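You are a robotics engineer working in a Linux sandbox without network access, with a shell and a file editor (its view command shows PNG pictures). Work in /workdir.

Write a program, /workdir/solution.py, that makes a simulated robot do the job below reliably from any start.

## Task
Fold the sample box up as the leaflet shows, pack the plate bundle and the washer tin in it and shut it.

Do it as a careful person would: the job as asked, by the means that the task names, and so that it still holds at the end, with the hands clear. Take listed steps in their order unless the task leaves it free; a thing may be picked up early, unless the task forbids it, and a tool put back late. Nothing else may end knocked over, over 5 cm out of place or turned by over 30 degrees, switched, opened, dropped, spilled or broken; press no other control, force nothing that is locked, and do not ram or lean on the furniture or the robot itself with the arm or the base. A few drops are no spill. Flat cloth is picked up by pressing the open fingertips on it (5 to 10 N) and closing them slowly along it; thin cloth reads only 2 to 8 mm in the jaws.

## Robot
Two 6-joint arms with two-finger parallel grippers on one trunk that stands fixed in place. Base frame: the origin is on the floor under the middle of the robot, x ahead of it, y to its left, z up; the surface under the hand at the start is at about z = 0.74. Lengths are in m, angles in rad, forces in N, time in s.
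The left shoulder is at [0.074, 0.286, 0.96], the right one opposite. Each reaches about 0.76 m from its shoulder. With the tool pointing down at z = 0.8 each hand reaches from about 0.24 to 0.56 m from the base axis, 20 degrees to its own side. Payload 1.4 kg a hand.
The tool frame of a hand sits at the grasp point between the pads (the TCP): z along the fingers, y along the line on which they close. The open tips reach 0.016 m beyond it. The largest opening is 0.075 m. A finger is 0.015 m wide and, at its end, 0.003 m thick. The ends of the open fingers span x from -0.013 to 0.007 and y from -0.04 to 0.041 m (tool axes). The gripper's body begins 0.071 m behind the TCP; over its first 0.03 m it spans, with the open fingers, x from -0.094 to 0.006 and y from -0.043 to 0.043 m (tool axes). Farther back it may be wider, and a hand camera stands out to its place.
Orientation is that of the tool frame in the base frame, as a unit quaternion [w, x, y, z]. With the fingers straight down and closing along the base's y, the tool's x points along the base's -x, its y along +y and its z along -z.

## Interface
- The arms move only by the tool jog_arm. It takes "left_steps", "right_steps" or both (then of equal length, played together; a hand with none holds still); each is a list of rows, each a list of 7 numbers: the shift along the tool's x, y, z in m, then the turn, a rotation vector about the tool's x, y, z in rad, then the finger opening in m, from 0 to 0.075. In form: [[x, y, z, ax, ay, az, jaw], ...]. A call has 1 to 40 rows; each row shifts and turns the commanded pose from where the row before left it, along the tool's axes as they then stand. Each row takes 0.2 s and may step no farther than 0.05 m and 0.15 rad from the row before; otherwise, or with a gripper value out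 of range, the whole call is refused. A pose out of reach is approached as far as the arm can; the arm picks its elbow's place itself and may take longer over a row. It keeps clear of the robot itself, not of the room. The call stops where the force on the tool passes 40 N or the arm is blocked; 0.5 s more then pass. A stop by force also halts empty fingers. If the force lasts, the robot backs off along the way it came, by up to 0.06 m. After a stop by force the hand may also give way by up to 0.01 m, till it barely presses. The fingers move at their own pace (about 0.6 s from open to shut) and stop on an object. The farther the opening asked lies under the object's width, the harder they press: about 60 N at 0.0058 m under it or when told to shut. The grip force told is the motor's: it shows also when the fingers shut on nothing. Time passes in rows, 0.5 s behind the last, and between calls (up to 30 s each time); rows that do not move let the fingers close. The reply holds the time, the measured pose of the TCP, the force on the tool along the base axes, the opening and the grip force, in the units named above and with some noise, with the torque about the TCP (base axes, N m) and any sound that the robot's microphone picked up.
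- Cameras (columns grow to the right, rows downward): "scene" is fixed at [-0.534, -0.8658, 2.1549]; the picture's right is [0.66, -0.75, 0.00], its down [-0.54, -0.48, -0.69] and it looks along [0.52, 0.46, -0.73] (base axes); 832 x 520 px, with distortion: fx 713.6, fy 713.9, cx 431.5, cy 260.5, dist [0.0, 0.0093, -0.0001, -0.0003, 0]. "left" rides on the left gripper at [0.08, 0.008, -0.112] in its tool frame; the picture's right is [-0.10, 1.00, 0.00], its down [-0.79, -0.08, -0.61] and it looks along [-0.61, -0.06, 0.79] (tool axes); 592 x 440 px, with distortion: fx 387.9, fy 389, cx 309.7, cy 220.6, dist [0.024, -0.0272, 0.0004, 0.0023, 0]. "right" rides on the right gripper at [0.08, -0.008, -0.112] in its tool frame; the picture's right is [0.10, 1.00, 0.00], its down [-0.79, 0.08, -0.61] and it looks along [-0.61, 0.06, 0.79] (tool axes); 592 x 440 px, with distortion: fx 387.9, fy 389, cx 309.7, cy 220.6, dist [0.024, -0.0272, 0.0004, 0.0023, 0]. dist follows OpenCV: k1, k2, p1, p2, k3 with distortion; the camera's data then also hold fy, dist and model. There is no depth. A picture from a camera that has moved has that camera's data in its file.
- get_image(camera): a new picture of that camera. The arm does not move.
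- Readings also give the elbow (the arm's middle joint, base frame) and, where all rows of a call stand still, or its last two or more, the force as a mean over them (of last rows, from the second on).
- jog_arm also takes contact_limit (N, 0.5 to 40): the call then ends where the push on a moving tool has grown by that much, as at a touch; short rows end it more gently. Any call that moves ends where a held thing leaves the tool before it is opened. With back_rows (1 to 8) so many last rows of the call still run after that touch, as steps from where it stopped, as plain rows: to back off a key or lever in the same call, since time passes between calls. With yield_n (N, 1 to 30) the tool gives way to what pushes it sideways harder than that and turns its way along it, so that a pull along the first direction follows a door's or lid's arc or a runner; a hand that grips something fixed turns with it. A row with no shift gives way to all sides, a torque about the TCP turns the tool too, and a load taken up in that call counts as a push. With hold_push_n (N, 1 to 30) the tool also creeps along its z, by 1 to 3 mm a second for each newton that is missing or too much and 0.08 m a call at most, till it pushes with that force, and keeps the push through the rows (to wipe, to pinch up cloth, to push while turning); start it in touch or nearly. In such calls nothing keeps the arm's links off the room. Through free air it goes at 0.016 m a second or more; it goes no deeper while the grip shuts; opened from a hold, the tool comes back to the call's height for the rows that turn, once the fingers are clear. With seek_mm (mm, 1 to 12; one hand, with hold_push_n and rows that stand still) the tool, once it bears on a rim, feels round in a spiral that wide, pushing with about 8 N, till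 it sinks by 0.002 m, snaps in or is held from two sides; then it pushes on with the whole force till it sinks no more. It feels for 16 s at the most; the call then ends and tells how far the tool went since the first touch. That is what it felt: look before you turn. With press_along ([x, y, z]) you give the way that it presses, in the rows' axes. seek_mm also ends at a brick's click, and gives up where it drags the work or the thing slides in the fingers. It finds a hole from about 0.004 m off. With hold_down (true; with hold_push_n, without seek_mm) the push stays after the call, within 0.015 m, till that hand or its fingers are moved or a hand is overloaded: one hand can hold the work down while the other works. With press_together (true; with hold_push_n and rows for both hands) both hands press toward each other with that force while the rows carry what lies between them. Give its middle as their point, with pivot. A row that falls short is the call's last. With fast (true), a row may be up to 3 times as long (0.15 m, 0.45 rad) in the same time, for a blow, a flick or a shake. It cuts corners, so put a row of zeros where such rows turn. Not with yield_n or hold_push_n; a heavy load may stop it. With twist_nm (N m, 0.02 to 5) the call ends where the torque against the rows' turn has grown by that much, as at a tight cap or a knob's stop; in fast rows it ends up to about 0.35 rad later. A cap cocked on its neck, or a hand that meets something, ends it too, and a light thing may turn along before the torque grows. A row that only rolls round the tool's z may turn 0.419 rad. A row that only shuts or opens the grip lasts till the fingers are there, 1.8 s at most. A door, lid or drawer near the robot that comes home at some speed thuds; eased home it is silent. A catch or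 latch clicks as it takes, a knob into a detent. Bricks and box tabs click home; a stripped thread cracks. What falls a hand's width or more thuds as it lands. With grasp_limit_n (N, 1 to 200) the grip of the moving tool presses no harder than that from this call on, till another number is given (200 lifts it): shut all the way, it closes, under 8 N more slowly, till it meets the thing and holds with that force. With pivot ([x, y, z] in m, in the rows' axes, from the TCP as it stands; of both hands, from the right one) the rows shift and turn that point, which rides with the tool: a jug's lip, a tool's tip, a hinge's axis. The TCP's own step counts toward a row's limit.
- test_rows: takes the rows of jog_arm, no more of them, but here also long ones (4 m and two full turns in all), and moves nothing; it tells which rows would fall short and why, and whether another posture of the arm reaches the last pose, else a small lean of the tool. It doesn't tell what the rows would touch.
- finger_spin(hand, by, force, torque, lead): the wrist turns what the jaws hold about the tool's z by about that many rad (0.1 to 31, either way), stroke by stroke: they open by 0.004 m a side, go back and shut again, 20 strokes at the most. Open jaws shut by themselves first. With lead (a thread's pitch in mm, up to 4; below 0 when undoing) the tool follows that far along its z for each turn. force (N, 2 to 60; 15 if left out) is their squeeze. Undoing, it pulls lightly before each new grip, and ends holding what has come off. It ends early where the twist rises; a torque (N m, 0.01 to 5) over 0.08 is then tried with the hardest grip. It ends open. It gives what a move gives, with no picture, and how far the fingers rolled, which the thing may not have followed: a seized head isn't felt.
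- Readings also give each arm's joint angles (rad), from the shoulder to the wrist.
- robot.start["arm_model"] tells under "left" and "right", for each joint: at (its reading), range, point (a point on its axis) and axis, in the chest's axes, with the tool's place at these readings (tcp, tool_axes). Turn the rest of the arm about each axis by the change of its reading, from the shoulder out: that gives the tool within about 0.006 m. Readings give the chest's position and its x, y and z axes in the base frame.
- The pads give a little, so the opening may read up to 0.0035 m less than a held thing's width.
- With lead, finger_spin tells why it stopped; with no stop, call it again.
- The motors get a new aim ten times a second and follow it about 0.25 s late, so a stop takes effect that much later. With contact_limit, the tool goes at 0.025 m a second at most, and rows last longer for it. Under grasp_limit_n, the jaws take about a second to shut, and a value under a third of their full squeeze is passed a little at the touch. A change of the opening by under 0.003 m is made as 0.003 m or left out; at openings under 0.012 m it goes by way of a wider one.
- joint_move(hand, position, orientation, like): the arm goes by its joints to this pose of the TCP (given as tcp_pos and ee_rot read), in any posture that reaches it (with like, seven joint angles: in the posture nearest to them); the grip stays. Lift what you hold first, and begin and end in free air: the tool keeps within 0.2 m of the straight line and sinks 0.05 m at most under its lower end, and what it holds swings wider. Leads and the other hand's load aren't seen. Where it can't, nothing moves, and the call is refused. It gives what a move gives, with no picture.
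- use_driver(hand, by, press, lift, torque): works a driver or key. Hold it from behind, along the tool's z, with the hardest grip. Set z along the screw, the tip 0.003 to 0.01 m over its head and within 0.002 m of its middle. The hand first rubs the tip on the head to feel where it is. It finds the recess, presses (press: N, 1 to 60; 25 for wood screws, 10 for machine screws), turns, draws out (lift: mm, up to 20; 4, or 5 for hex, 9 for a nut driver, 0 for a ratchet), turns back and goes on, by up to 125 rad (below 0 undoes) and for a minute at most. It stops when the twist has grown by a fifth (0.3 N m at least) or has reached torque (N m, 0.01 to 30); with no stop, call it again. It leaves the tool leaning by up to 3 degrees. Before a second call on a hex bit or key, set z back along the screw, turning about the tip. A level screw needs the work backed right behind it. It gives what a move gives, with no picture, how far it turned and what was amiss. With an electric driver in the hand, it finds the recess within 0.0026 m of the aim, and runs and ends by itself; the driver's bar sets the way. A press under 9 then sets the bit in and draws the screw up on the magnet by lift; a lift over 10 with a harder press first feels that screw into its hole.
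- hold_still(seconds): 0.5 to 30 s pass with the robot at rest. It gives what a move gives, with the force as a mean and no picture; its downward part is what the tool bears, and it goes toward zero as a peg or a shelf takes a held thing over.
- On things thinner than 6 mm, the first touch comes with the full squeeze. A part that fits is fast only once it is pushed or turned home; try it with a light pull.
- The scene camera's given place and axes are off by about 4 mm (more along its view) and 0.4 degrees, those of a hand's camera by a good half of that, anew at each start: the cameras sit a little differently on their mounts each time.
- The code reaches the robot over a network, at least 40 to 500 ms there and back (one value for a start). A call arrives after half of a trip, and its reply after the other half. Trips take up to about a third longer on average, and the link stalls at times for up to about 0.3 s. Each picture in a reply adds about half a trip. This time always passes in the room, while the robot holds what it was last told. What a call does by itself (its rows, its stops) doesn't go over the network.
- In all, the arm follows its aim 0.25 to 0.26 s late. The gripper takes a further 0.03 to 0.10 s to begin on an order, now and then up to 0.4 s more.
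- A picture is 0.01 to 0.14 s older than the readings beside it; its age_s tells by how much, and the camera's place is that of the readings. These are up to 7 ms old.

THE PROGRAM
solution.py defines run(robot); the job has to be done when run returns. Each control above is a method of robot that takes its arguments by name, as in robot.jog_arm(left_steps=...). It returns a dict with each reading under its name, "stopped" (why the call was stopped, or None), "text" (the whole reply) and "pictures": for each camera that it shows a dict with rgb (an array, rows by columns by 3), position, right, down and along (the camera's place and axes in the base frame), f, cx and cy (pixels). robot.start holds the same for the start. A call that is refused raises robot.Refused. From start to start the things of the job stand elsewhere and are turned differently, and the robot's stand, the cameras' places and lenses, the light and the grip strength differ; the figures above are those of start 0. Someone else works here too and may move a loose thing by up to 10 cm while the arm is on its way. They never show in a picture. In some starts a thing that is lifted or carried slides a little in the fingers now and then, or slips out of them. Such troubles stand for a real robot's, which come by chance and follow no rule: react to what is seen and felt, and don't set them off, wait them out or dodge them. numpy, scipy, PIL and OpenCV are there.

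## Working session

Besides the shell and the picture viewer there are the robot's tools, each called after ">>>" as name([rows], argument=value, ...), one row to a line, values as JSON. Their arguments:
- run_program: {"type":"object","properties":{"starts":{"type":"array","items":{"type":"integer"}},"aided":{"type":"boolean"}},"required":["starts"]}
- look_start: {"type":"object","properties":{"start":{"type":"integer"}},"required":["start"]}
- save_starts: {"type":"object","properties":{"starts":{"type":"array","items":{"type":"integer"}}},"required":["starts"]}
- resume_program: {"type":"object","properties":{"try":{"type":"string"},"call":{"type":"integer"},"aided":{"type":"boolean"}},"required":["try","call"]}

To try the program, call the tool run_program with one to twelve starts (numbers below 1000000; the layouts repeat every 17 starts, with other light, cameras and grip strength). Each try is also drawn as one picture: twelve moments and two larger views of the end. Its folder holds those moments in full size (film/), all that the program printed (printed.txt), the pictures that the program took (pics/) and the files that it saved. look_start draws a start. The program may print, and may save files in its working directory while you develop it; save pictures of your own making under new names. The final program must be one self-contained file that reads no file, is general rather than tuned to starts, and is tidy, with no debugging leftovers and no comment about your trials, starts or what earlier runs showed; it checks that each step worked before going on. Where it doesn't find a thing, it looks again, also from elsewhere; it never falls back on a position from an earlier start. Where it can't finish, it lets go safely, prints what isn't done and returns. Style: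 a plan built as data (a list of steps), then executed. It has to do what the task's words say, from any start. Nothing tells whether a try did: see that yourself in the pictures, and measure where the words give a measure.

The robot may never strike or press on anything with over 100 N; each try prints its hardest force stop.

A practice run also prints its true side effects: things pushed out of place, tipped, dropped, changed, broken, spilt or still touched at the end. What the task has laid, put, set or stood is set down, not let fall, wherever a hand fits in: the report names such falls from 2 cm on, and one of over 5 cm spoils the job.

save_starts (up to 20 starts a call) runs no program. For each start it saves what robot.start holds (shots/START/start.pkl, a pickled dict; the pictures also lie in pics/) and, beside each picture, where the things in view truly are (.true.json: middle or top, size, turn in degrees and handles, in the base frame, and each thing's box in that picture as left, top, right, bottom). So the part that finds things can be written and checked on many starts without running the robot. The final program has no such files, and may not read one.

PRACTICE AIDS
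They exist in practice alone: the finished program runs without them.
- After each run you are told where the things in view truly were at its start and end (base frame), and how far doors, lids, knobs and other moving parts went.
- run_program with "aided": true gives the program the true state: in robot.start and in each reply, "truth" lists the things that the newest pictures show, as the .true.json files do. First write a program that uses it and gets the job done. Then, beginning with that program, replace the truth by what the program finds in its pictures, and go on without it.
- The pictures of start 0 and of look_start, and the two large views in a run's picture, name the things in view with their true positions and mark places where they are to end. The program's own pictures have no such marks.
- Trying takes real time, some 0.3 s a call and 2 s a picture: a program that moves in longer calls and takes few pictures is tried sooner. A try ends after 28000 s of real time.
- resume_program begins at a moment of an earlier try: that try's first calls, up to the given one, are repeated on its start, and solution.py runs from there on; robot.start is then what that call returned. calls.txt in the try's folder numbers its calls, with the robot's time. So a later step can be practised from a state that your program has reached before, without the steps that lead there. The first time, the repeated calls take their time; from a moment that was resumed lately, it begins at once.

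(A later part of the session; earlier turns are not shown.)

```bash
cd /workdir/dev; cat kin.py body.py rig.py card.py
```

```text
from collections import namedtuple

import cv2
import numpy as np
from scipy.ndimage import map_coordinates
from scipy.spatial.transform import Rotation

X, Y, Z = np.eye(3)
TABLE = 0.74


# ---------------------------------------------------------------- poses

def unit(v):
    v = np.asarray(v, float)
    return v / (np.linalg.norm(v, axis=-1, keepdims=True) + 1e-12)


def rot(v):
    """Rotation matrices of rotation vectors."""
    v = np.asarray(v, float)
    a = np.linalg.norm(v, axis=-1)[..., None, None] + 1e-12
    K = np.zeros(v.shape[:-1] + (3, 3))
    K[..., 2, 1], K[..., 0, 2], K[..., 1, 0] = v[..., 0], v[..., 1], v[..., 2]
    K = (K - np.swapaxes(K, -1, -2)) / a
    return np.eye(3) + np.sin(a) * K + (1 - np.cos(a)) * K @ K


def rotvec(R):
    return Rotation.from_matrix(R).as_rotvec()


def pose(R=np.eye(3), p=np.zeros(3)):
    R, p = np.asarray(R, float), np.asarray(p, float)
    T = np.zeros(np.broadcast_shapes(R.shape[:-2], p.shape[:-1]) + (4, 4))
    T[..., :3, :3], T[..., :3, 3], T[..., 3, 3] = R, p, 1
    return T


def inv(T):
    R = np.swapaxes(T[..., :3, :3], -1, -2)
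    return pose(R, -(R @ T[..., :3, 3:])[..., 0])


def apply(T, P):
    """Points P (n x 3, or one) carried by the pose or poses T."""
    P = np.asarray(P, float)
    out = np.atleast_2d(P) @ np.swapaxes(T[..., :3, :3], -1, -2) + T[..., None, :3, 3]
    return out[..., 0, :] if P.ndim == 1 else out


def twist(v, centre):
    """A shift v[:3] with a turn v[3:] about a centre."""
    R = rot(v[..., 3:])
    return pose(R, centre - R @ centre + v[..., :3])


def frame(z, x_hint):
    z = unit(z)
    x = unit(x_hint - z * (x_hint * z).sum(-1, keepdims=True))
    return np.stack([x, np.cross(z, x), z], -1)


# ---------------------------------------------------------------- the arms' kinematics

SIDE = {'left': 1.0, 'right': -1.0}
OTHER = {'left': 'right', 'right': 'left'}
LIMITS = np.array([[-2.58, 2.58], [-1.536, 2.059], [0.035, 3.054], [-1.536, 1.536], [-1.536, 1.536], [-2.059, 2.059]])
STIFFNESS = np.array([80., 80., 80., 10., 10., 10.])
FLEX = np.array([0.0008, 0.0008, 0.0008, 0.011, 0.011, 0.011])
DEAD_BAND = np.array([0.002, 0.007, 0.005, 0.005, 0.004, 0.003])
AXES = np.array([Z, Y, Y, Y, Z, X])
LINKS = np.array([[0.02, 0, 0], [0, 0, 0.264], [0.245, 0, 0.06], [0.074, 0, 0], [0, 0, 0]])
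FLANGE = pose([[0, 0, 1], [0, 1, 0], [-1, 0, 0]], [0.1663, 0, -0.044])
TIP = 0.016
END = np.array([0.0025, 0, TIP])


def shoulder(hand):
    return np.array([0.06, 0.3 * SIDE[hand], 0.96])


def joints_of(hand, reading):
    q, s = reading[hand + '_joint angles'], SIDE[hand]
    return np.array([-s * q[0], q[1], q[3], q[4], s * (q[5] - np.pi / 2), -s * q[6]])


def chain(hand, q):
    """The frames of the six joints and of the tool."""
    q = np.asarray(q) - [0, 0, np.pi / 2, 0, 0, 0]
    frames = [pose(rot(q[..., :1] * Z), shoulder(hand))]
    for j in range(1, 6):
        frames.append(frames[-1] @ pose(rot(q[..., j:j + 1] * AXES[j]), LINKS[j - 1]))
    return frames + [frames[-1] @ FLANGE]


def fk(hand, q):
    return chain(hand, q)[-1]


def ik(hand, T):
    """Joint angles for tool poses, and the margin to the nearest limit (below 0: out of reach)."""
    F = T @ inv(FLANGE)
    W = F[..., :3, 3] - shoulder(hand)
    yaw = np.arctan2(W[..., 1], W[..., 0])
    M = rot(-yaw[..., None] * Z) @ F[..., :3, :3]
    pitch = (np.arctan2(-M[..., 2, 0], M[..., 0, 0]) + 1) % (2 * np.pi) - 1
    r = np.hypot(W[..., 0], W[..., 1]) - 0.02 - 0.074 * np.cos(pitch)
    h = W[..., 2] + 0.074 * np.sin(pitch)
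    a, b, d = 0.264, np.hypot(0.245, 0.06), np.hypot(r, h)
    bend = np.arccos(np.clip((d * d - a * a - b * b) / (2 * a * b), -1, 1))
    lift = np.arctan2(r, h) - np.arctan2(b * np.sin(bend), a + b * np.cos(bend))
    elbow = bend + np.arctan2(0.06, 0.245)
    q = np.stack([yaw, lift, elbow, pitch - lift - elbow + np.pi / 2, np.arcsin(np.clip(M[..., 1, 0], -1, 1)),
                  np.arctan2(-M[..., 1, 2], M[..., 1, 1])], -1)
    return q, np.minimum(np.minimum(q - LIMITS[:, 0], LIMITS[:, 1] - q).min(-1), (a + b - d) * 10)


def torques(frames, point, force):
    """The joint torques with which a point of the hand exerts a force."""
    return np.stack([(np.cross(F[..., :3, :3] @ a, point - F[..., :3, 3]) * force).sum(-1) for F, a in zip(frames, AXES)], -1)


def weight_torques(frames):
    total = 0
    for link, mass, centre in ((1, 1.5, [0, 0, 0.13]), (2, 1.0, [0.12, 0, 0.055]), (3, 0.5, [0.06, 0, 0.05]), (6, 1.0, [-0.04, 0, -0.12])):
        total = total + torques(frames, apply(frames[link], centre), 9.81 * mass * Z) * (np.arange(6) <= link)
    return total


# ---------------------------------------------------------------- the robot's shape, as balls (x, y, z, radius)

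def row_of_balls(a, b, r0, r1, n):
    return np.linspace(np.r_[a, r0], np.r_[b, r1], n)


UPPER_ARM = row_of_balls([0, 0, 0.09], [0, 0, 0.264], 0.042, 0.042, 5)
FOREARM = np.vstack([row_of_balls([0, 0, 0.01], [0.05, 0, 0.06], 0.045, 0.04, 3),
                     row_of_balls([0.09, 0, 0.06], [0.245, 0, 0.06], 0.033, 0.038, 6)])
WRIST = np.array([[0.025, 0, 0.04, 0.035], [0.074, 0, 0.055, 0.036], [0.074, 0, 0.075, 0.036]])
PALM = np.vstack([row_of_balls([-0.044, 0, -0.185], [-0.044, 0, -0.115], 0.034, 0.034, 4),
                  row_of_balls([0.005, 0, -0.124], [0.065, 0, -0.122], 0.009, 0.009, 5), [[0.088, 0, -0.122, 0.018]]]
                 + [row_of_balls([-0.082, y, -0.085], [-0.006, y, -0.085], 0.016, 0.016, 4) for y in (-0.03, 0, 0.03)])
FINGER = np.vstack([row_of_balls([0.003, 0.002, 0.013], [0.0, 0.008, -0.064], 0.003, 0.009, 9),
                    row_of_balls([-0.004, 0.002, 0.013], [-0.036, 0.005, -0.032], 0.003, 0.006, 7),
                    row_of_balls([-0.048, 0.007, -0.046], [-0.086, 0.008, -0.062], 0.007, 0.009, 4), [[-0.025, 0.007, -0.055, 0.01]]])


def placed(T, balls):
    P = apply(T, balls[:, :3])
    return np.concatenate([P, np.broadcast_to(balls[:, 3:], P.shape[:-1] + (1,))], -1)


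def hand_balls(jaw):
    finger = FINGER + [0, jaw / 2, 0, 0]
    return np.vstack([finger, finger * [1, -1, 1, 1], PALM])


def arm_balls(hand, q, jaw):
    F = chain(hand, q)
    return np.concatenate([placed(F[6], hand_balls(jaw)), placed(F[3], WRIST), placed(F[2], FOREARM), placed(F[1], UPPER_ARM)], -2)


def ball_gap(A, B):
    """The least distance between two sets of balls."""
    a, b = A[..., :3], B[..., :3]
    d = (a * a).sum(-1)[..., None] + (b * b).sum(-1)[..., None, :] - 2 * a @ np.swapaxes(b, -1, -2)
    return (np.sqrt(np.maximum(d, 0)) - A[..., 3:] - B[..., None, :, 3]).min((-1, -2))


def block_gaps(balls, T, half):
    """The distance of each ball from a block with this pose and these half sizes."""
    d = np.abs((balls[..., :3] - T[:3, 3]) @ T[:3, :3]) - half
    return np.linalg.norm(np.maximum(d, 0), axis=-1) + np.minimum(d.max(-1), 0) - balls[..., 3]


def trunk_gap(balls):
    shelf = block_gaps(balls, pose(p=[0, 0, 0.865]), [0.16, 0.45, 0.028]).min(-1)
    mast = (np.hypot(balls[..., 0] + 0.02, balls[..., 1]) - np.where(balls[..., 2] < 0.86, 0.13, 0.06) - balls[..., 3]).min(-1)
    return np.minimum(shelf, mast)


# ---------------------------------------------------------------- moving the arms

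MOST_LEAD = 0.1, 0.29
NONE = np.zeros(3)
Aim = namedtuple('Aim', 'pose jaw force across step', defaults=(NONE, 0.0, 0.02))


class Failure(Exception):
    """A step did not work."""


def tips_at(R, point, across=0.0):
    """The tool pose that puts the finger ends (or the point that far across them) there."""
    return pose(R, point - R @ END - R[..., 1] * np.asarray(across)[..., None])


def blend(A, B, share):
    """Poses between A and B; the finger ends go straight."""
    R = A[:3, :3] @ rot(share[:, None] * rotvec(A[:3, :3].T @ B[:3, :3]))
    a, b = apply(A, END), apply(B, END)
    return tips_at(R, a + share[:, None] * (b - a))


def lead(hand, q, force, across):
    """How far the joints must be asked beyond their places for a finger end to exert a force, and what share
    of the force they can be asked for."""
    frames = chain(hand, q)
    point = apply(frames[6], END) + frames[6][..., :3, 1] * np.asarray(across)[..., None]
    extra = torques(frames, point, force) * (1 / STIFFNESS + FLEX)
    change = fk(hand, q + extra) - frames[6]
    far, turned = np.linalg.norm(change[..., :3, 3], axis=-1), np.linalg.norm(change[..., :3, :3], axis=(-1, -2)) / np.sqrt(2)
    share = 1 / np.maximum(1, np.maximum(far / MOST_LEAD[0], turned / MOST_LEAD[1]))
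    return extra * share[..., None], share


class Rig:
    """Moves the soft arms to true poses: it asks for as much more as friction and the wanted force take up."""

    def __init__(self, robot):
        self.robot, self.reading, self.belief = robot, robot.start, Belief(robot.start)
        self.sent = {h: read_pose(robot.start, h) for h in SIDE}
        self.q = {h: self.joints(h) for h in SIDE}
        self.lag = {h: np.zeros(6) for h in SIDE}
        self.aim = {h: Aim(self.belief.tool(h, self.q[h]), min(0.075, robot.start[h + '_grip_width'])) for h in SIDE}

    def joints(self, hand):
        return ik(hand, read_pose(self.reading, hand))[0]

    def load(self, hand):
        """The joint torques with which the arm presses."""
        return STIFFNESS * (ik(hand, self.sent[hand])[0] - self.joints(hand))

    def tool(self, hand):
        return self.belief.tool(hand, self.joints(hand) - FLEX * self.load(hand))

    def tips(self, hand, across=0.0):
        return apply(self.tool(hand), END + across * Y)

    def miss(self, hand):
        """How far the working finger's end is from where it is meant to be."""
        aim = self.aim[hand]
        return self.tips(hand, aim.across) - apply(aim.pose, END + aim.across * Y)

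    def anchor(self, hand):
        """Makes the commanded pose known."""
        T = read_pose(self.reading, hand)
        x, y, z, w = Rotation.from_matrix(T[:3, :3]).as_quat()
        self.reading = self.robot.joint_move(hand=hand, position=T[:3, 3].tolist(), orientation=[w, x, y, z])
        self.sent[hand], self.q[hand] = T, ik(hand, T)[0]

    def commands(self, hand, qs, loads):
        out = []
        for q, extra in zip(qs, lead(hand, qs, loads[:, :3], loads[:, 3])[0]):
            self.lag[hand] = np.clip(self.lag[hand] + 4 * (q - self.q[hand]), -DEAD_BAND, DEAD_BAND)
            self.q[hand] = q
            out.append(np.clip(q + extra + self.lag[hand], LIMITS[:, 0] + 0.01, LIMITS[:, 1] - 0.01))
        return fk(hand, np.array(out))

    def play(self, tracks, **options):
        """Runs {hand: (joint angles, openings, forces with their places)}, a row for each."""
        goals = {h: self.commands(h, qs, forces) for h, (qs, _, forces) in tracks.items()}
        rows = {h: [] for h in tracks}
        for i in range(len(next(iter(goals.values())))):
            steps = [as_vector(inv(self.sent[h]) @ goals[h][i]) for h in tracks]
            n = 1 + int(max(max(np.linalg.norm(s[:3]) / 0.045, np.linalg.norm(s[3:]) / 0.14) for s in steps))
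            for h in tracks:
                for T in blend(self.sent[h], goals[h][i], np.arange(1, n + 1) / n):
                    rows[h].append(as_vector(inv(self.sent[h]) @ T).tolist() + [float(tracks[h][1][i])])
                    self.sent[h] = T
        for i in range(0, len(next(iter(rows.values()))), 40):
            self.reading = self.robot.jog_arm(**{h + '_steps': r[i:i + 40] for h, r in rows.items()}, **options)
            if self.reading['stopped'] or 'out of reach' in self.reading['text']:
                raise Failure('an arm was stopped: ' + (self.reading['stopped'] or self.reading['text']))

    def move(self, ways, turn=0.12, **options):
        """Leads the hands through {hand: [aims]} in straight lines, in step with each other."""
        poses, jaws, forces = ({h: [] for h in ways} for _ in range(3))
        for aims in zip(*ways.values()):
            n = 1
            for h, aim in zip(ways, aims):
                now = self.aim[h]
                n = max(n, np.linalg.norm(apply(aim.pose, END) - apply(now.pose, END)) / aim.step,
                        np.linalg.norm(as_vector(inv(now.pose) @ aim.pose)[3:]) / turn, np.linalg.norm(aim.force - now.force) / 3)
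            share = np.arange(1, np.ceil(n) + 1) / np.ceil(n)
            for h, aim in zip(ways, aims):
                now, self.aim[h] = self.aim[h], aim
                poses[h] += list(blend(now.pose, aim.pose, share))
                jaws[h] += list(now.jaw + share * (aim.jaw - now.jaw))
                forces[h] += list(np.linspace(np.r_[now.force, now.across], np.r_[aim.force, aim.across], len(share) + 1)[1:])
        tracks = {}
        for h in ways:
            qs, margin = self.belief.joints(h, np.array(poses[h]))
            if margin.min() < 0:
                raise Failure('the %s hand cannot reach' % h)
            tracks[h] = qs, jaws[h], np.array(forces[h])
        self.play(tracks, **options)

    def swing(self, hand, postures, aim):
        """Leads a hand by its joints through these postures, the last of which is the aim's."""
        qs = [self.q[hand]]
        for q in postures:
            qs += list(np.linspace(qs[-1], q, 2 + int(np.abs((q - qs[-1]) * [1.4, 1.4, 1.4, 1, 1, 1]).max() / 0.12))[1:])
        self.play({hand: (np.array(qs[1:]), [aim.jaw] * len(qs), np.zeros((len(qs) - 1, 4)))})
        self.aim[hand] = aim


# ---------------------------------------------------------------- the box: panels in the flat blank's frame (mm)

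CARD = 0.003
Panel = namedtuple('Panel', 'parent hinge out outline')


def flat_blank():
    """Each panel with a point of its crease, the way from there to its far edge, and its outline, which
    begins and ends on the crease."""
    def both(half):
        return half + [(-x, y) for x, y in half[::-1]]

    drawn = {'base': (None, (0, 0), (0, 1), both([(86.5, -81.6), (86.5, 81.6)])),
             'front wall': ('base', (0, -81.6), (0, -1), both([(87.5, -81.6), (87.5, -136.7)])),
             'wall top': ('front wall', (0, -136.7), (0, -1), both([(86, -136.7), (84.6, -143.3)])),
             'inner wall': ('wall top', (0, -143.3), (0, -1), both([(84.6, -143.3), (81.3, -198.2), (65, -198.2), (62.5, -201.5),
                                                                    (33.5, -201.5), (31, -198.2)])),
             'back wall': ('base', (0, 81.6), (0, 1), both([(83.3, 81.6), (83.3, 136.6)])),
             'lid': ('back wall', (0, 136.6), (0, 1), both([(83.3, 136.6), (83.3, 289.6)])),
             'flap': ('lid', (0, 289.6), (0, 1), both([(77.3, 290.5), (66, 336)]))}
    for s, side in ((1, 'right'), (-1, 'left')):
        drawn[side + ' side'] = 'base', (86.5 * s, 0), (s, 0), [(x * s, y) for x, y in ((86.5, -78.2), (141.8, -78.2), (141.8, 78.2), (86.5, 78.2))]
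        drawn[side + ' wing'] = 'lid', (82.2 * s, 213), (s, 0), [(x * s, y) for x, y in (
            (82.2, 143.5), (90, 145), (98, 150.5), (108, 159), (116, 170), (129.5, 194), (129.5, 265), (82.2, 282.5))]
        for e, end in ((-1, 'front'), (1, 'back')):
            drawn['%s %s ear' % (side, end)] = side + ' side', (114.9 * s, 78.2 * e), (0, e), [(x * s, y * e) for x, y in (
                (89.5, 78.2), (89.5, 138.3), (131, 138.3), (140.3, 119.5), (140.3, 78.2))]
    return {name: Panel(parent, np.r_[np.array(hinge) / 1000, CARD / 2], np.r_[out, 0.0], np.array(outline) / 1000)
            for name, (parent, hinge, out, outline) in drawn.items()}


PANELS = flat_blank()
CREASES = list(PANELS)[1:]


def crease_axis(name):
    return np.cross(PANELS[name].out, Z)


def panel_poses(angles):
    """For each panel, what carries its points from the flat blank to the box folded by {crease: degrees}."""
    poses = {'base': np.eye(4)}
    for name in CREASES:
        R = rot(np.radians(angles.get(name, 0.0))[..., None] * crease_axis(name))
        poses[name] = poses[PANELS[name].parent] @ pose(R, PANELS[name].hinge - R @ PANELS[name].hinge)
    return poses


def panel_blocks(box, angles):
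    blocks = []
    for name, T in panel_poses(angles).items():
        low, high = PANELS[name].outline.min(0), PANELS[name].outline.max(0)
        blocks.append((box @ T @ pose(p=np.r_[(low + high) / 2, CARD / 2]), np.r_[(high - low) / 2, CARD / 2]))
    return blocks
```

```bash
cd /workdir/dev; cat plan.py fold.py ops.py
```

```text
# ---------------------------------------------------------------- choosing how to hold the hands, and how to get there

Key = namedtuple('Key', 'point jaw force finger tilt angles step', defaults=(NONE, NONE, NONE, {}, 0.02))
Key.__doc__ = """A moment of a stroke, in the box's frame: where the finger on the side `finger` ends (or the middle between
both), the force exerted, a turn added to the hand's stance, and the creases that differ from now."""
Stroke = namedtuple('Stroke', 'keys stances costs touches', defaults=((),))


def stances(closing, leans, swivels=(0,), cants=(0,)):
    """Tool orientations that close along a level way: leaning in the fingers' plane, swivelled about the
    upright and canted sideways, each either way round, with how far they are from upright."""
    found, costs = [], []
    for way in (1, -1):
        for lean in leans:
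            for swivel in swivels:
                for cant in cants:
                    found.append(rot(swivel * Z) @ frame(-Z, np.cross(Z, closing) * way) @ rot(lean * Y) @ rot(cant * X))
                    costs.append(0.5 * lean ** 2 + 2 * cant ** 2 + (8 * swivel ** 2 if len(swivels) < 8 else 0))
    return np.array(found), np.array(costs)


def key_across(stance, key):
    return key.jaw / 2 * np.sign(stance[..., 1] @ key.finger)


def key_pose(box, stance, key):
    R = rot(key.tilt) @ stance
    return box @ tips_at(R, key.point + np.maximum(0.008 * R[..., 2:, 0], -0.002 * R[..., 2:, 0]) * Z, key_across(stance, key))


def strain(gap, wanted):
    return 3 * np.maximum(0, 1 - gap / wanted) ** 2 + 100 * (gap < 0)


class Planner:
    """Knows what stands in the arms' way."""

    def __init__(self, rig):
        self.rig, self.belief = rig, rig.belief
        self.angles = dict.fromkeys(CREASES, 0.0)
        self.obstacles = {}

    def room_gap(self, balls):
        gaps = [block_gaps(balls, T, half).min(-1) for T, half in self.obstacles.values()]
        return np.min(gaps + [trunk_gap(balls) - 0.008], 0)

    def box_gap(self, balls, angles, touches=()):
        """The gap to table and box; the finger ends may touch, and whole fingers the panels named."""
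        n = len(FINGER)
        index = np.arange(balls.shape[-2])
        ends = (index < 2 * n) & (FINGER[index % n, 2] > -0.004) & bool(touches)
        gap = (balls[..., ~ends, 2] - balls[..., ~ends, 3] - TABLE).min(-1)
        low = (balls[..., 2] - balls[..., 3]).reshape(-1, len(index)).min(0)
        for name, (T, half) in zip(PANELS, panel_blocks(self.belief.box(), {**self.angles, **angles})):
            used = ~(index < 2 * n if name in touches else ends) & (low < T[2, 3] + np.abs(T[2, :3]) @ half + 0.03)
            if used.any():
                gap = np.minimum(gap, block_gaps(balls[..., used, :], T, half).min(-1))
        return gap

    def resting(self, hand):
        return arm_balls(hand, self.rig.q[hand], self.rig.aim[hand].jaw)

    def rate(self, hand, stroke, box, keep=40):
        """The best stances for a stroke, with their costs and the arm's shape at each key."""
        q, margin = self.belief.joints(hand, np.stack([key_pose(box, stroke.stances, k) for k in stroke.keys], 1))
        extra, share = lead(hand, q, np.array([box[:3, :3] @ k.force for k in stroke.keys]), 0.0)
        asked = q + extra
        spare = np.minimum(asked - LIMITS[:, 0], LIMITS[:, 1] - asked).min(-1)
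        cost = stroke.costs + 8 * (1 - share.min(1)) ** 2 + strain(np.minimum(margin, spare + 0.1).min(1) - 0.04, 0.2)
        fit = np.argsort(cost)[:6 * keep]
        q, asked, cost, shapes = q[fit], asked[fit], cost[fit], []
        room = box_room = 1.0
        for i, key in enumerate(stroke.keys):
            balls, ahead = arm_balls(hand, q[:, i], key.jaw), arm_balls(hand, asked[:, i], key.jaw)
            room = np.minimum(room, np.minimum(self.room_gap(balls), trunk_gap(ahead) - 0.006))
            box_room = np.minimum(box_room, self.box_gap(balls, key.angles, stroke.touches))
            shapes.append(np.stack([balls, ahead], 1))
        cost = cost + strain(room, 0.025) + strain(box_room, 0.008)
        best = np.argsort(cost)[:keep]
        return stroke.stances[fit[best]], cost[best], np.concatenate(shapes, 1)[best]

    def choose(self, strokes, box=None):
        """The cost and the stances of {hand: stroke}; the second hand, if any, stays at its last key."""
        box = self.belief.box() if box is None else box
        (hand, stroke), *rest = strokes.items()
        found, costs, shapes = self.rate(hand, stroke, box)
        if not rest:
            costs = costs + strain(ball_gap(shapes, self.resting(OTHER[hand])).min(-1), 0.03)
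            return costs.min(), {hand: found[costs.argmin()]}
        others, other_costs, other_shapes = self.rate(*rest[0], box, 80)
        sums = costs[:, None] + other_costs
        best = np.inf, None
        for i, j in zip(*np.unravel_index(np.argsort(sums, None), sums.shape)):
            if sums[i, j] >= min(best[0], 100) and best[1]:
                break
            gap = min(ball_gap(shapes[i], other_shapes[j, k]).min() for k in (-2, -1))
            if sums[i, j] + strain(gap, 0.03) < best[0]:
                best = sums[i, j] + strain(gap, 0.03), {hand: found[i], OTHER[hand]: others[j]}
        return best

    def path_gap(self, hand, qs, jaw):
        balls = arm_balls(hand, qs, jaw)
        return np.minimum(np.minimum(self.room_gap(balls), self.box_gap(balls, {})), ball_gap(balls, self.resting(OTHER[hand])))

    def route(self, hand, goal, jaw):
        """Joint angles that lead clear of everything to the goal: straight, or by way of a posture between."""
        start, jaw = self.rig.q[hand], max(jaw, self.rig.aim[hand].jaw)
        wanted = np.minimum(0.025, 0.8 * self.path_gap(hand, np.array([start, goal]), jaw))
        share = np.linspace(0, 1, 15)
        needed = np.interp(share, [0, 0.25, 0.75, 1], [wanted[0], 0.025, 0.025, wanted[1]]) - 0.002
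        if (self.path_gap(hand, start + share[:, None] * (goal - start), jaw) > needed).all():
            return [goal]
        rng, best = np.random.default_rng(0), (-np.inf, None)
        for spread in (0.15, 0.25, 0.35, 0.5, 0.7):
            vias = (start + goal) / 2 + spread * (rng.normal(size=(40, 6)) * [0.7, 0.7, 0.7, 1, 0.7, 0.7] + [0, -1, 0, 0, 0, 0])
            vias = np.clip(vias, LIMITS[:, 0] + 0.15, LIMITS[:, 1] - 0.15)
            vias = vias[ik(hand, fk(hand, vias))[1] > 0.1]
            fine = np.linspace(0, 1, 25)[:, None]
            paths = start + np.minimum(2 * fine, 1) * (vias[:, None] - start) + np.maximum(2 * fine - 1, 0) * (goal - vias[:, None])
            slack = (self.path_gap(hand, paths, jaw) - np.interp(fine[:, 0], share, needed)).min(1)
            best = max(best, (slack.max(), vias[slack.argmax()]), key=lambda b: b[0])
            if best[0] > 0:
                break
        if best[0] < -0.012:
            raise Failure('the %s hand finds no free way' % hand)
        return [best[1], goal]

    def travel(self, hand, aim):
        self.rig.swing(hand, self.route(hand, self.belief.joints(hand, aim.pose)[0], aim.jaw), aim)

    def aims(self, stance, keys):
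        box = self.belief.box()
        return [Aim(key_pose(box, stance, k), k.jaw, box[:3, :3] @ k.force, key_across(stance, k), k.step) for k in keys]


def on_panel(pl, name, along, out, depth=0.0, angles={}):
    """A point given from a crease's middle (depth: toward the inner face), with some creases at other angles."""
    p = PANELS[name]
    return apply(panel_poses({**pl.angles, **angles})[name], p.hinge + along * crease_axis(name) + out * p.out + depth * Z)

def panel_axes(pl, name, angles={}):
    R = panel_poses({**pl.angles, **angles})[name][:3, :3]
    return R @ crease_axis(name), R @ PANELS[name].out, R @ Z

def width(name):
    p = PANELS[name]
    return 0.0549 if name == 'inner wall' else ((p.outline - p.hinge[:2]) @ p.out[:2]).max()

LEANS = np.arange(-0.7, 0.75, 0.1)
MOMENT = 0.2

SLOW = 0.0035

def landing(key, height=0.07):
    """Keys that set the fingers down gently at a key."""
    free = key._replace(force=NONE)
    return [free._replace(point=key.point + height * Z), free._replace(point=key.point + 0.01 * Z), free._replace(step=SLOW), key]

def hold_stroke(point, force=22, on='base'):
    return Stroke(landing(Key(point, 0.05, -force * Z)), *stances(X, LEANS, np.arange(0, 3.1, 0.2)), (on,))

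def lift_keys(pl, name, along, shape, end, push, lift, lean, jaw, side):
    axis, out = crease_axis(name), PANELS[name].out; L = width(name)
    def key(a, r, force, step=0.005):
        return Key(on_panel(pl, name, along, r, -0.0015, shape(a)), jaw, force, side * out, -lean * axis, shape(a), step)
    keys = landing(key(0, L + 0.009, -3 * Z, 0.02)) + [key(0, L, -2 * Z - push * out)]
    for a in np.linspace(0, end, 4)[1:]:
        _, o, n = panel_axes(pl, name, shape(a))
        keys.append(key(a, L, -push * o + lift * min(1, a / end * 2.5) * n))
    return keys + [key(end, L + 0.002, NONE), key(end / 2, L + 0.012, NONE, 0.012), keys[1]]

def sweep_keys(pl, name, along, shape, angles, lift, lean, jaws, side):
    axis, out = crease_axis(name), PANELS[name].out; L = width(name); keys = []
    for i, a in enumerate(angles):
        _, o, n = panel_axes(pl, name, shape(a)); slope = np.arctan2(o[2], o @ out) % (2 * np.pi)
        edge = on_panel(pl, name, along, L, -0.0015, shape(a))
        tilt = np.interp(slope, [1.6, 2.2], [lean, 0])
        overlap = np.interp(slope, [1.1, 1.6], [0.005, 0.012])
        way = -o if slope + tilt > np.pi / 2 else rot(-tilt * axis) @ -Z
        push = min(7, lift / np.tan(min(slope + 0.35, np.pi / 2)))
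        key = Key(edge + overlap * way, np.interp(a, *jaws), -push * o + lift * n, side * out, -tilt * axis, shape(a), 0.007)
        if i == 0:
            low = key.point * [1, 1, 0]
            keys += landing(key._replace(point=low + 0.012 * out, force=-3 * Z, step=0.02))
            key = key._replace(point=low, force=-2 * Z - 5 * out, step=0.005)
        keys.append(key)
    return keys

def panel_stroke(pl, name, along, end, start=None):
    shape = lambda a: {name: a}; T = MOMENT / width(name)
    keys = sweep_keys(pl, name, along, shape, [start or 6] + list(np.linspace(20, end, 9)), T, 0.2, ([70, 125], [0.045, 0.02]), 1)
    first = lift_keys(pl, name, along, shape, 36, 8.5, T, 0.15, 0.045, 1)
    return Stroke(first + keys[1:], *stances(PANELS[name].out, LEANS, (-0.1, 0, 0.1)), (name, PANELS[name].parent)), len(first)

def ear_stroke(pl, name, end=175):
    axis, out, normal = panel_axes(pl, name, {name: 0}); low = 0.004 * np.sign(axis[2])
    def key(a, F, depth=-0.006, dz=0):
        return Key(on_panel(pl, name, low, 0.04, depth, {name: a}) + dz * Z, 0.0, F * panel_axes(pl, name, {name: a})[2], angles={name: a}, step=0.012)
    a0 = min(pl.angles[name], 90)
    keys = [key(a0, 0, -0.022, 0.05), key(a0, 0, -0.022)] + [key(a, 1.5) for a in np.linspace(a0 + 15, end - 10, 7)] + [key(end, 3)]
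    keys += [key(end - 20, 0), key(end - 25, 0, dz=0.05)]
    return Stroke(keys, *stances(X, [-0.45, -0.3, -0.15, 0, 0.15, 0.3, 0.45], np.arange(0, 3.1, 0.26), [-0.3, -0.15, 0, 0.15, 0.3]), (name, PANELS[name].parent))

def front_stroke(pl, along=0.0):
    name = 'inner wall'; axis, out = crease_axis(name), PANELS[name].out
    def shape(a):
        bend = min(a / 3, 7) if a <= 104 else (a - 90) / 2
        return {'front wall': a - 2 * bend, 'wall top': bend, name: bend}
    first = lift_keys(pl, name, along, shape, 50, 6, 1.8, 0.4, 0.0, -1)
    keys = sweep_keys(pl, name, along, shape, [6, 20, 35, 50, 65, 80, 95, 104], 1.9, 0.4, ([0, 1], [0, 0]), -1)[1:]
    def roll(a, r, F, jaw=None, extra=NONE):
        p = on_panel(pl, name, along, r, -0.0015, shape(a))
        return Key(p, max(p[1] + 0.083, 0) if jaw is None else jaw, F * panel_axes(pl, name, shape(a))[2] + extra, -out, NONE, shape(a))
    keys += [roll(120, 0.042, 4.5, 0.0), roll(140, 0.04, 4.5, 0.0), roll(160, 0.04, 4.5, 0.0, 1.5 * Y), roll(160, 0.04, 4.5, 0.055, 1.5 * Y), roll(180, 0.038, 5, 0.05, 2 * Y), roll(200, 0.036, 5, None, 3 * Y)]
    keys += [roll(a, 0.035, 0, None, -F * Z + Y) for a, F in ((220, 4), (240, 3), (260, 1))]
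    return Stroke(first + keys, *stances(out, LEANS, (-0.1, 0, 0.1)), (name, 'wall top', 'front wall', 'left front ear', 'right front ear')), len(first)

def pair(pl, options, spots, press=22, on='base', box=None, quiet=False):
    """options: [(hand, stroke)]"""
    t = time.time(); best = (np.inf,)
    for h, st in options:
        for spot, extra in spots:
            hs = hold_stroke(np.array(spot), press, on)
            cost, R = pl.choose({h: st, OTHER[h]: hs}, box)
            if cost + extra < best[0]: best = cost + extra, h, st, hs, R
    cost, h, st, hs, R = best; o = OTHER[h]
    if quiet: return cost
    print('pair', h, 'cost %.2f' % cost, R[h][:, 2], R[h][:, 0], 'hold', hs.keys[-1].point * 1000, R[o][:, 2], R[o][:, 0], 'time %.1f' % (time.time() - t))
    if cost > 100: raise Failure('no stance')
    return h, o, st, pl.aims(R[h], st.keys), pl.aims(R[o], hs.keys)

def against(H, A, share=0.0):
    return [H._replace(force=H.force - share * a.force * [1, 1, 0]) for a in A]

def shifted(aims, d): return [a._replace(pose=pose(p=d) @ a.pose) for a in aims]

def touch_down(rig, h, aims, rest):
    """Sets the fingers down; returns the further aims, moved to the height that was felt."""
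    rig.move({h: aims}); dz = rig.miss(h)[2]; print('  down %s %.1f' % (h[0], dz * 1000))
    return shifted(rest, np.clip(dz, -0.004, 0.004) * Z)

def let_go(rig, o, H):
    rig.move({o: [H[2], H[0]]})

def where(rig, h, label=''):
    B = inv(rig.belief.box()); a = rig.aim[h]
    print('  %.0fs' % rig.reading['time'], label, h[0], 'aim', apply(B @ a.pose, END + a.across * Y) * 1000, 'miss', B[:3, :3] @ rig.miss(h) * 1000, 'F', B[:3, :3] @ rig.reading[h + '_contact_force'], 'w %.1f' % (rig.reading[h + '_grip_width'] * 1000), 'lag %.0fmm %.0fdeg' % tuple(np.linalg.norm(as_vector(inv(rig.sent[h]) @ read_pose(rig.reading, h)).reshape(2, 3), axis=1) * [1000, 57.3]))

def drag(pl, goal, spots={'left': (0, -0.06), 'right': (0, 0.22)}, N=9):
    rig = pl.rig; M = inv(rig.belief.box()) @ rig.belief.box(np.array(goal)); st = {}
    for h, p in spots.items():
        p = np.r_[p, CARD]; d = apply(M, p) - p; d = d * 1.15 + 0.003 * unit(d); t = rotvec(M[:3, :3])
        keys = landing(Key(p, 0.05, -N * Z))
        keys += [Key(p + d * s, 0.05, -N * Z + 0.55 * N * unit(d) * f, tilt=t * s, step=0.008) for s, f in ((0, 1), (1, 1), (1, 0))] + [Key(p + d + z * Z, 0.05, tilt=t) for z in (0.004, 0.07)]
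        st[h] = Stroke(keys, *stances(X, LEANS, np.arange(0, 3.1, 0.3)), ('base',))
    cost, R = pl.choose(st); A = {h: pl.aims(R[h], st[h].keys) for h in st}; print('drag cost %.2f' % cost)
    for h in A: pl.travel(h, A[h][0])
    rig.move({h: A[h][1:4] for h in A}); rig.move({h: A[h][4:] for h in A}); sync(pl, ('scene',), 'dragged'); print('  left', (np.array(goal) - rig.belief.x[:3]) * [1000, 1000, 57.3])

def fold_panel(pl, h, name, along, end, spots, hold=8, probe=()):
    rig = pl.rig; print('---', name); flat = pl.angles[name] < 4
    st, n = panel_stroke(pl, name, along, end, None if flat else min(pl.angles[name], 15))
    h, o, st, A, H = pair(pl, [(h, st)], spots, on=PANELS[name].parent)
    pl.travel(h, A[0]); pl.travel(o, H[0]); rig.move({o: H[1:]}); where(rig, o, 'hold')
    if flat:
        L = touch_down(rig, h, A[1:4], A); rig.move({h: L[4:5]}); where(rig, h, 'edge')
        rig.move({h: L[5:8]}); where(rig, h, 'up'); sync(pl, (h,)); rig.move({h: L[8:n]}); sync(pl, (h,), 'lifted')
    A = touch_down(rig, h, A[n:n + 3], A); i = n + 3
    for j in [n + 3 + k for k in probe] + [len(A) - 1]:
        rig.move({h: A[i:j + 1]}); where(rig, h); sync(pl, (h,), 'want %.0f' % st.keys[j].angles[name]); i = j + 1
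    rig.robot.hold_still(seconds=hold); sync(pl, (h,), 'held')
    back = [a._replace(force=NONE) for a in A[-2:-4:-1]]
    rig.move({h: back + [back[-1]._replace(pose=up(back[-1].pose, 0.06))]}); let_go(rig, o, H); sync(pl, (h, 'scene'), 'free')

def fold_ear(pl, h, name, spot, on, hold=2):
    rig = pl.rig; print('---', name)
    h, o, st, A, H = pair(pl, [(h, ear_stroke(pl, name))], [(spot, 0)], 12, on)
    pl.travel(h, A[0]); pl.travel(o, H[0]); rig.move({o: H[1:]})
    rig.move({h: A[1:6]}); where(rig, h); sync(pl, (h,), 'want %.0f' % st.keys[5].angles[name])
    rig.move({h: A[6:-2]}); rig.robot.hold_still(seconds=hold); where(rig, h); sync(pl, (h,), 'held')
    rig.move({h: A[-2:]}); let_go(rig, o, H); sync(pl, (h, 'scene'), 'free')
```

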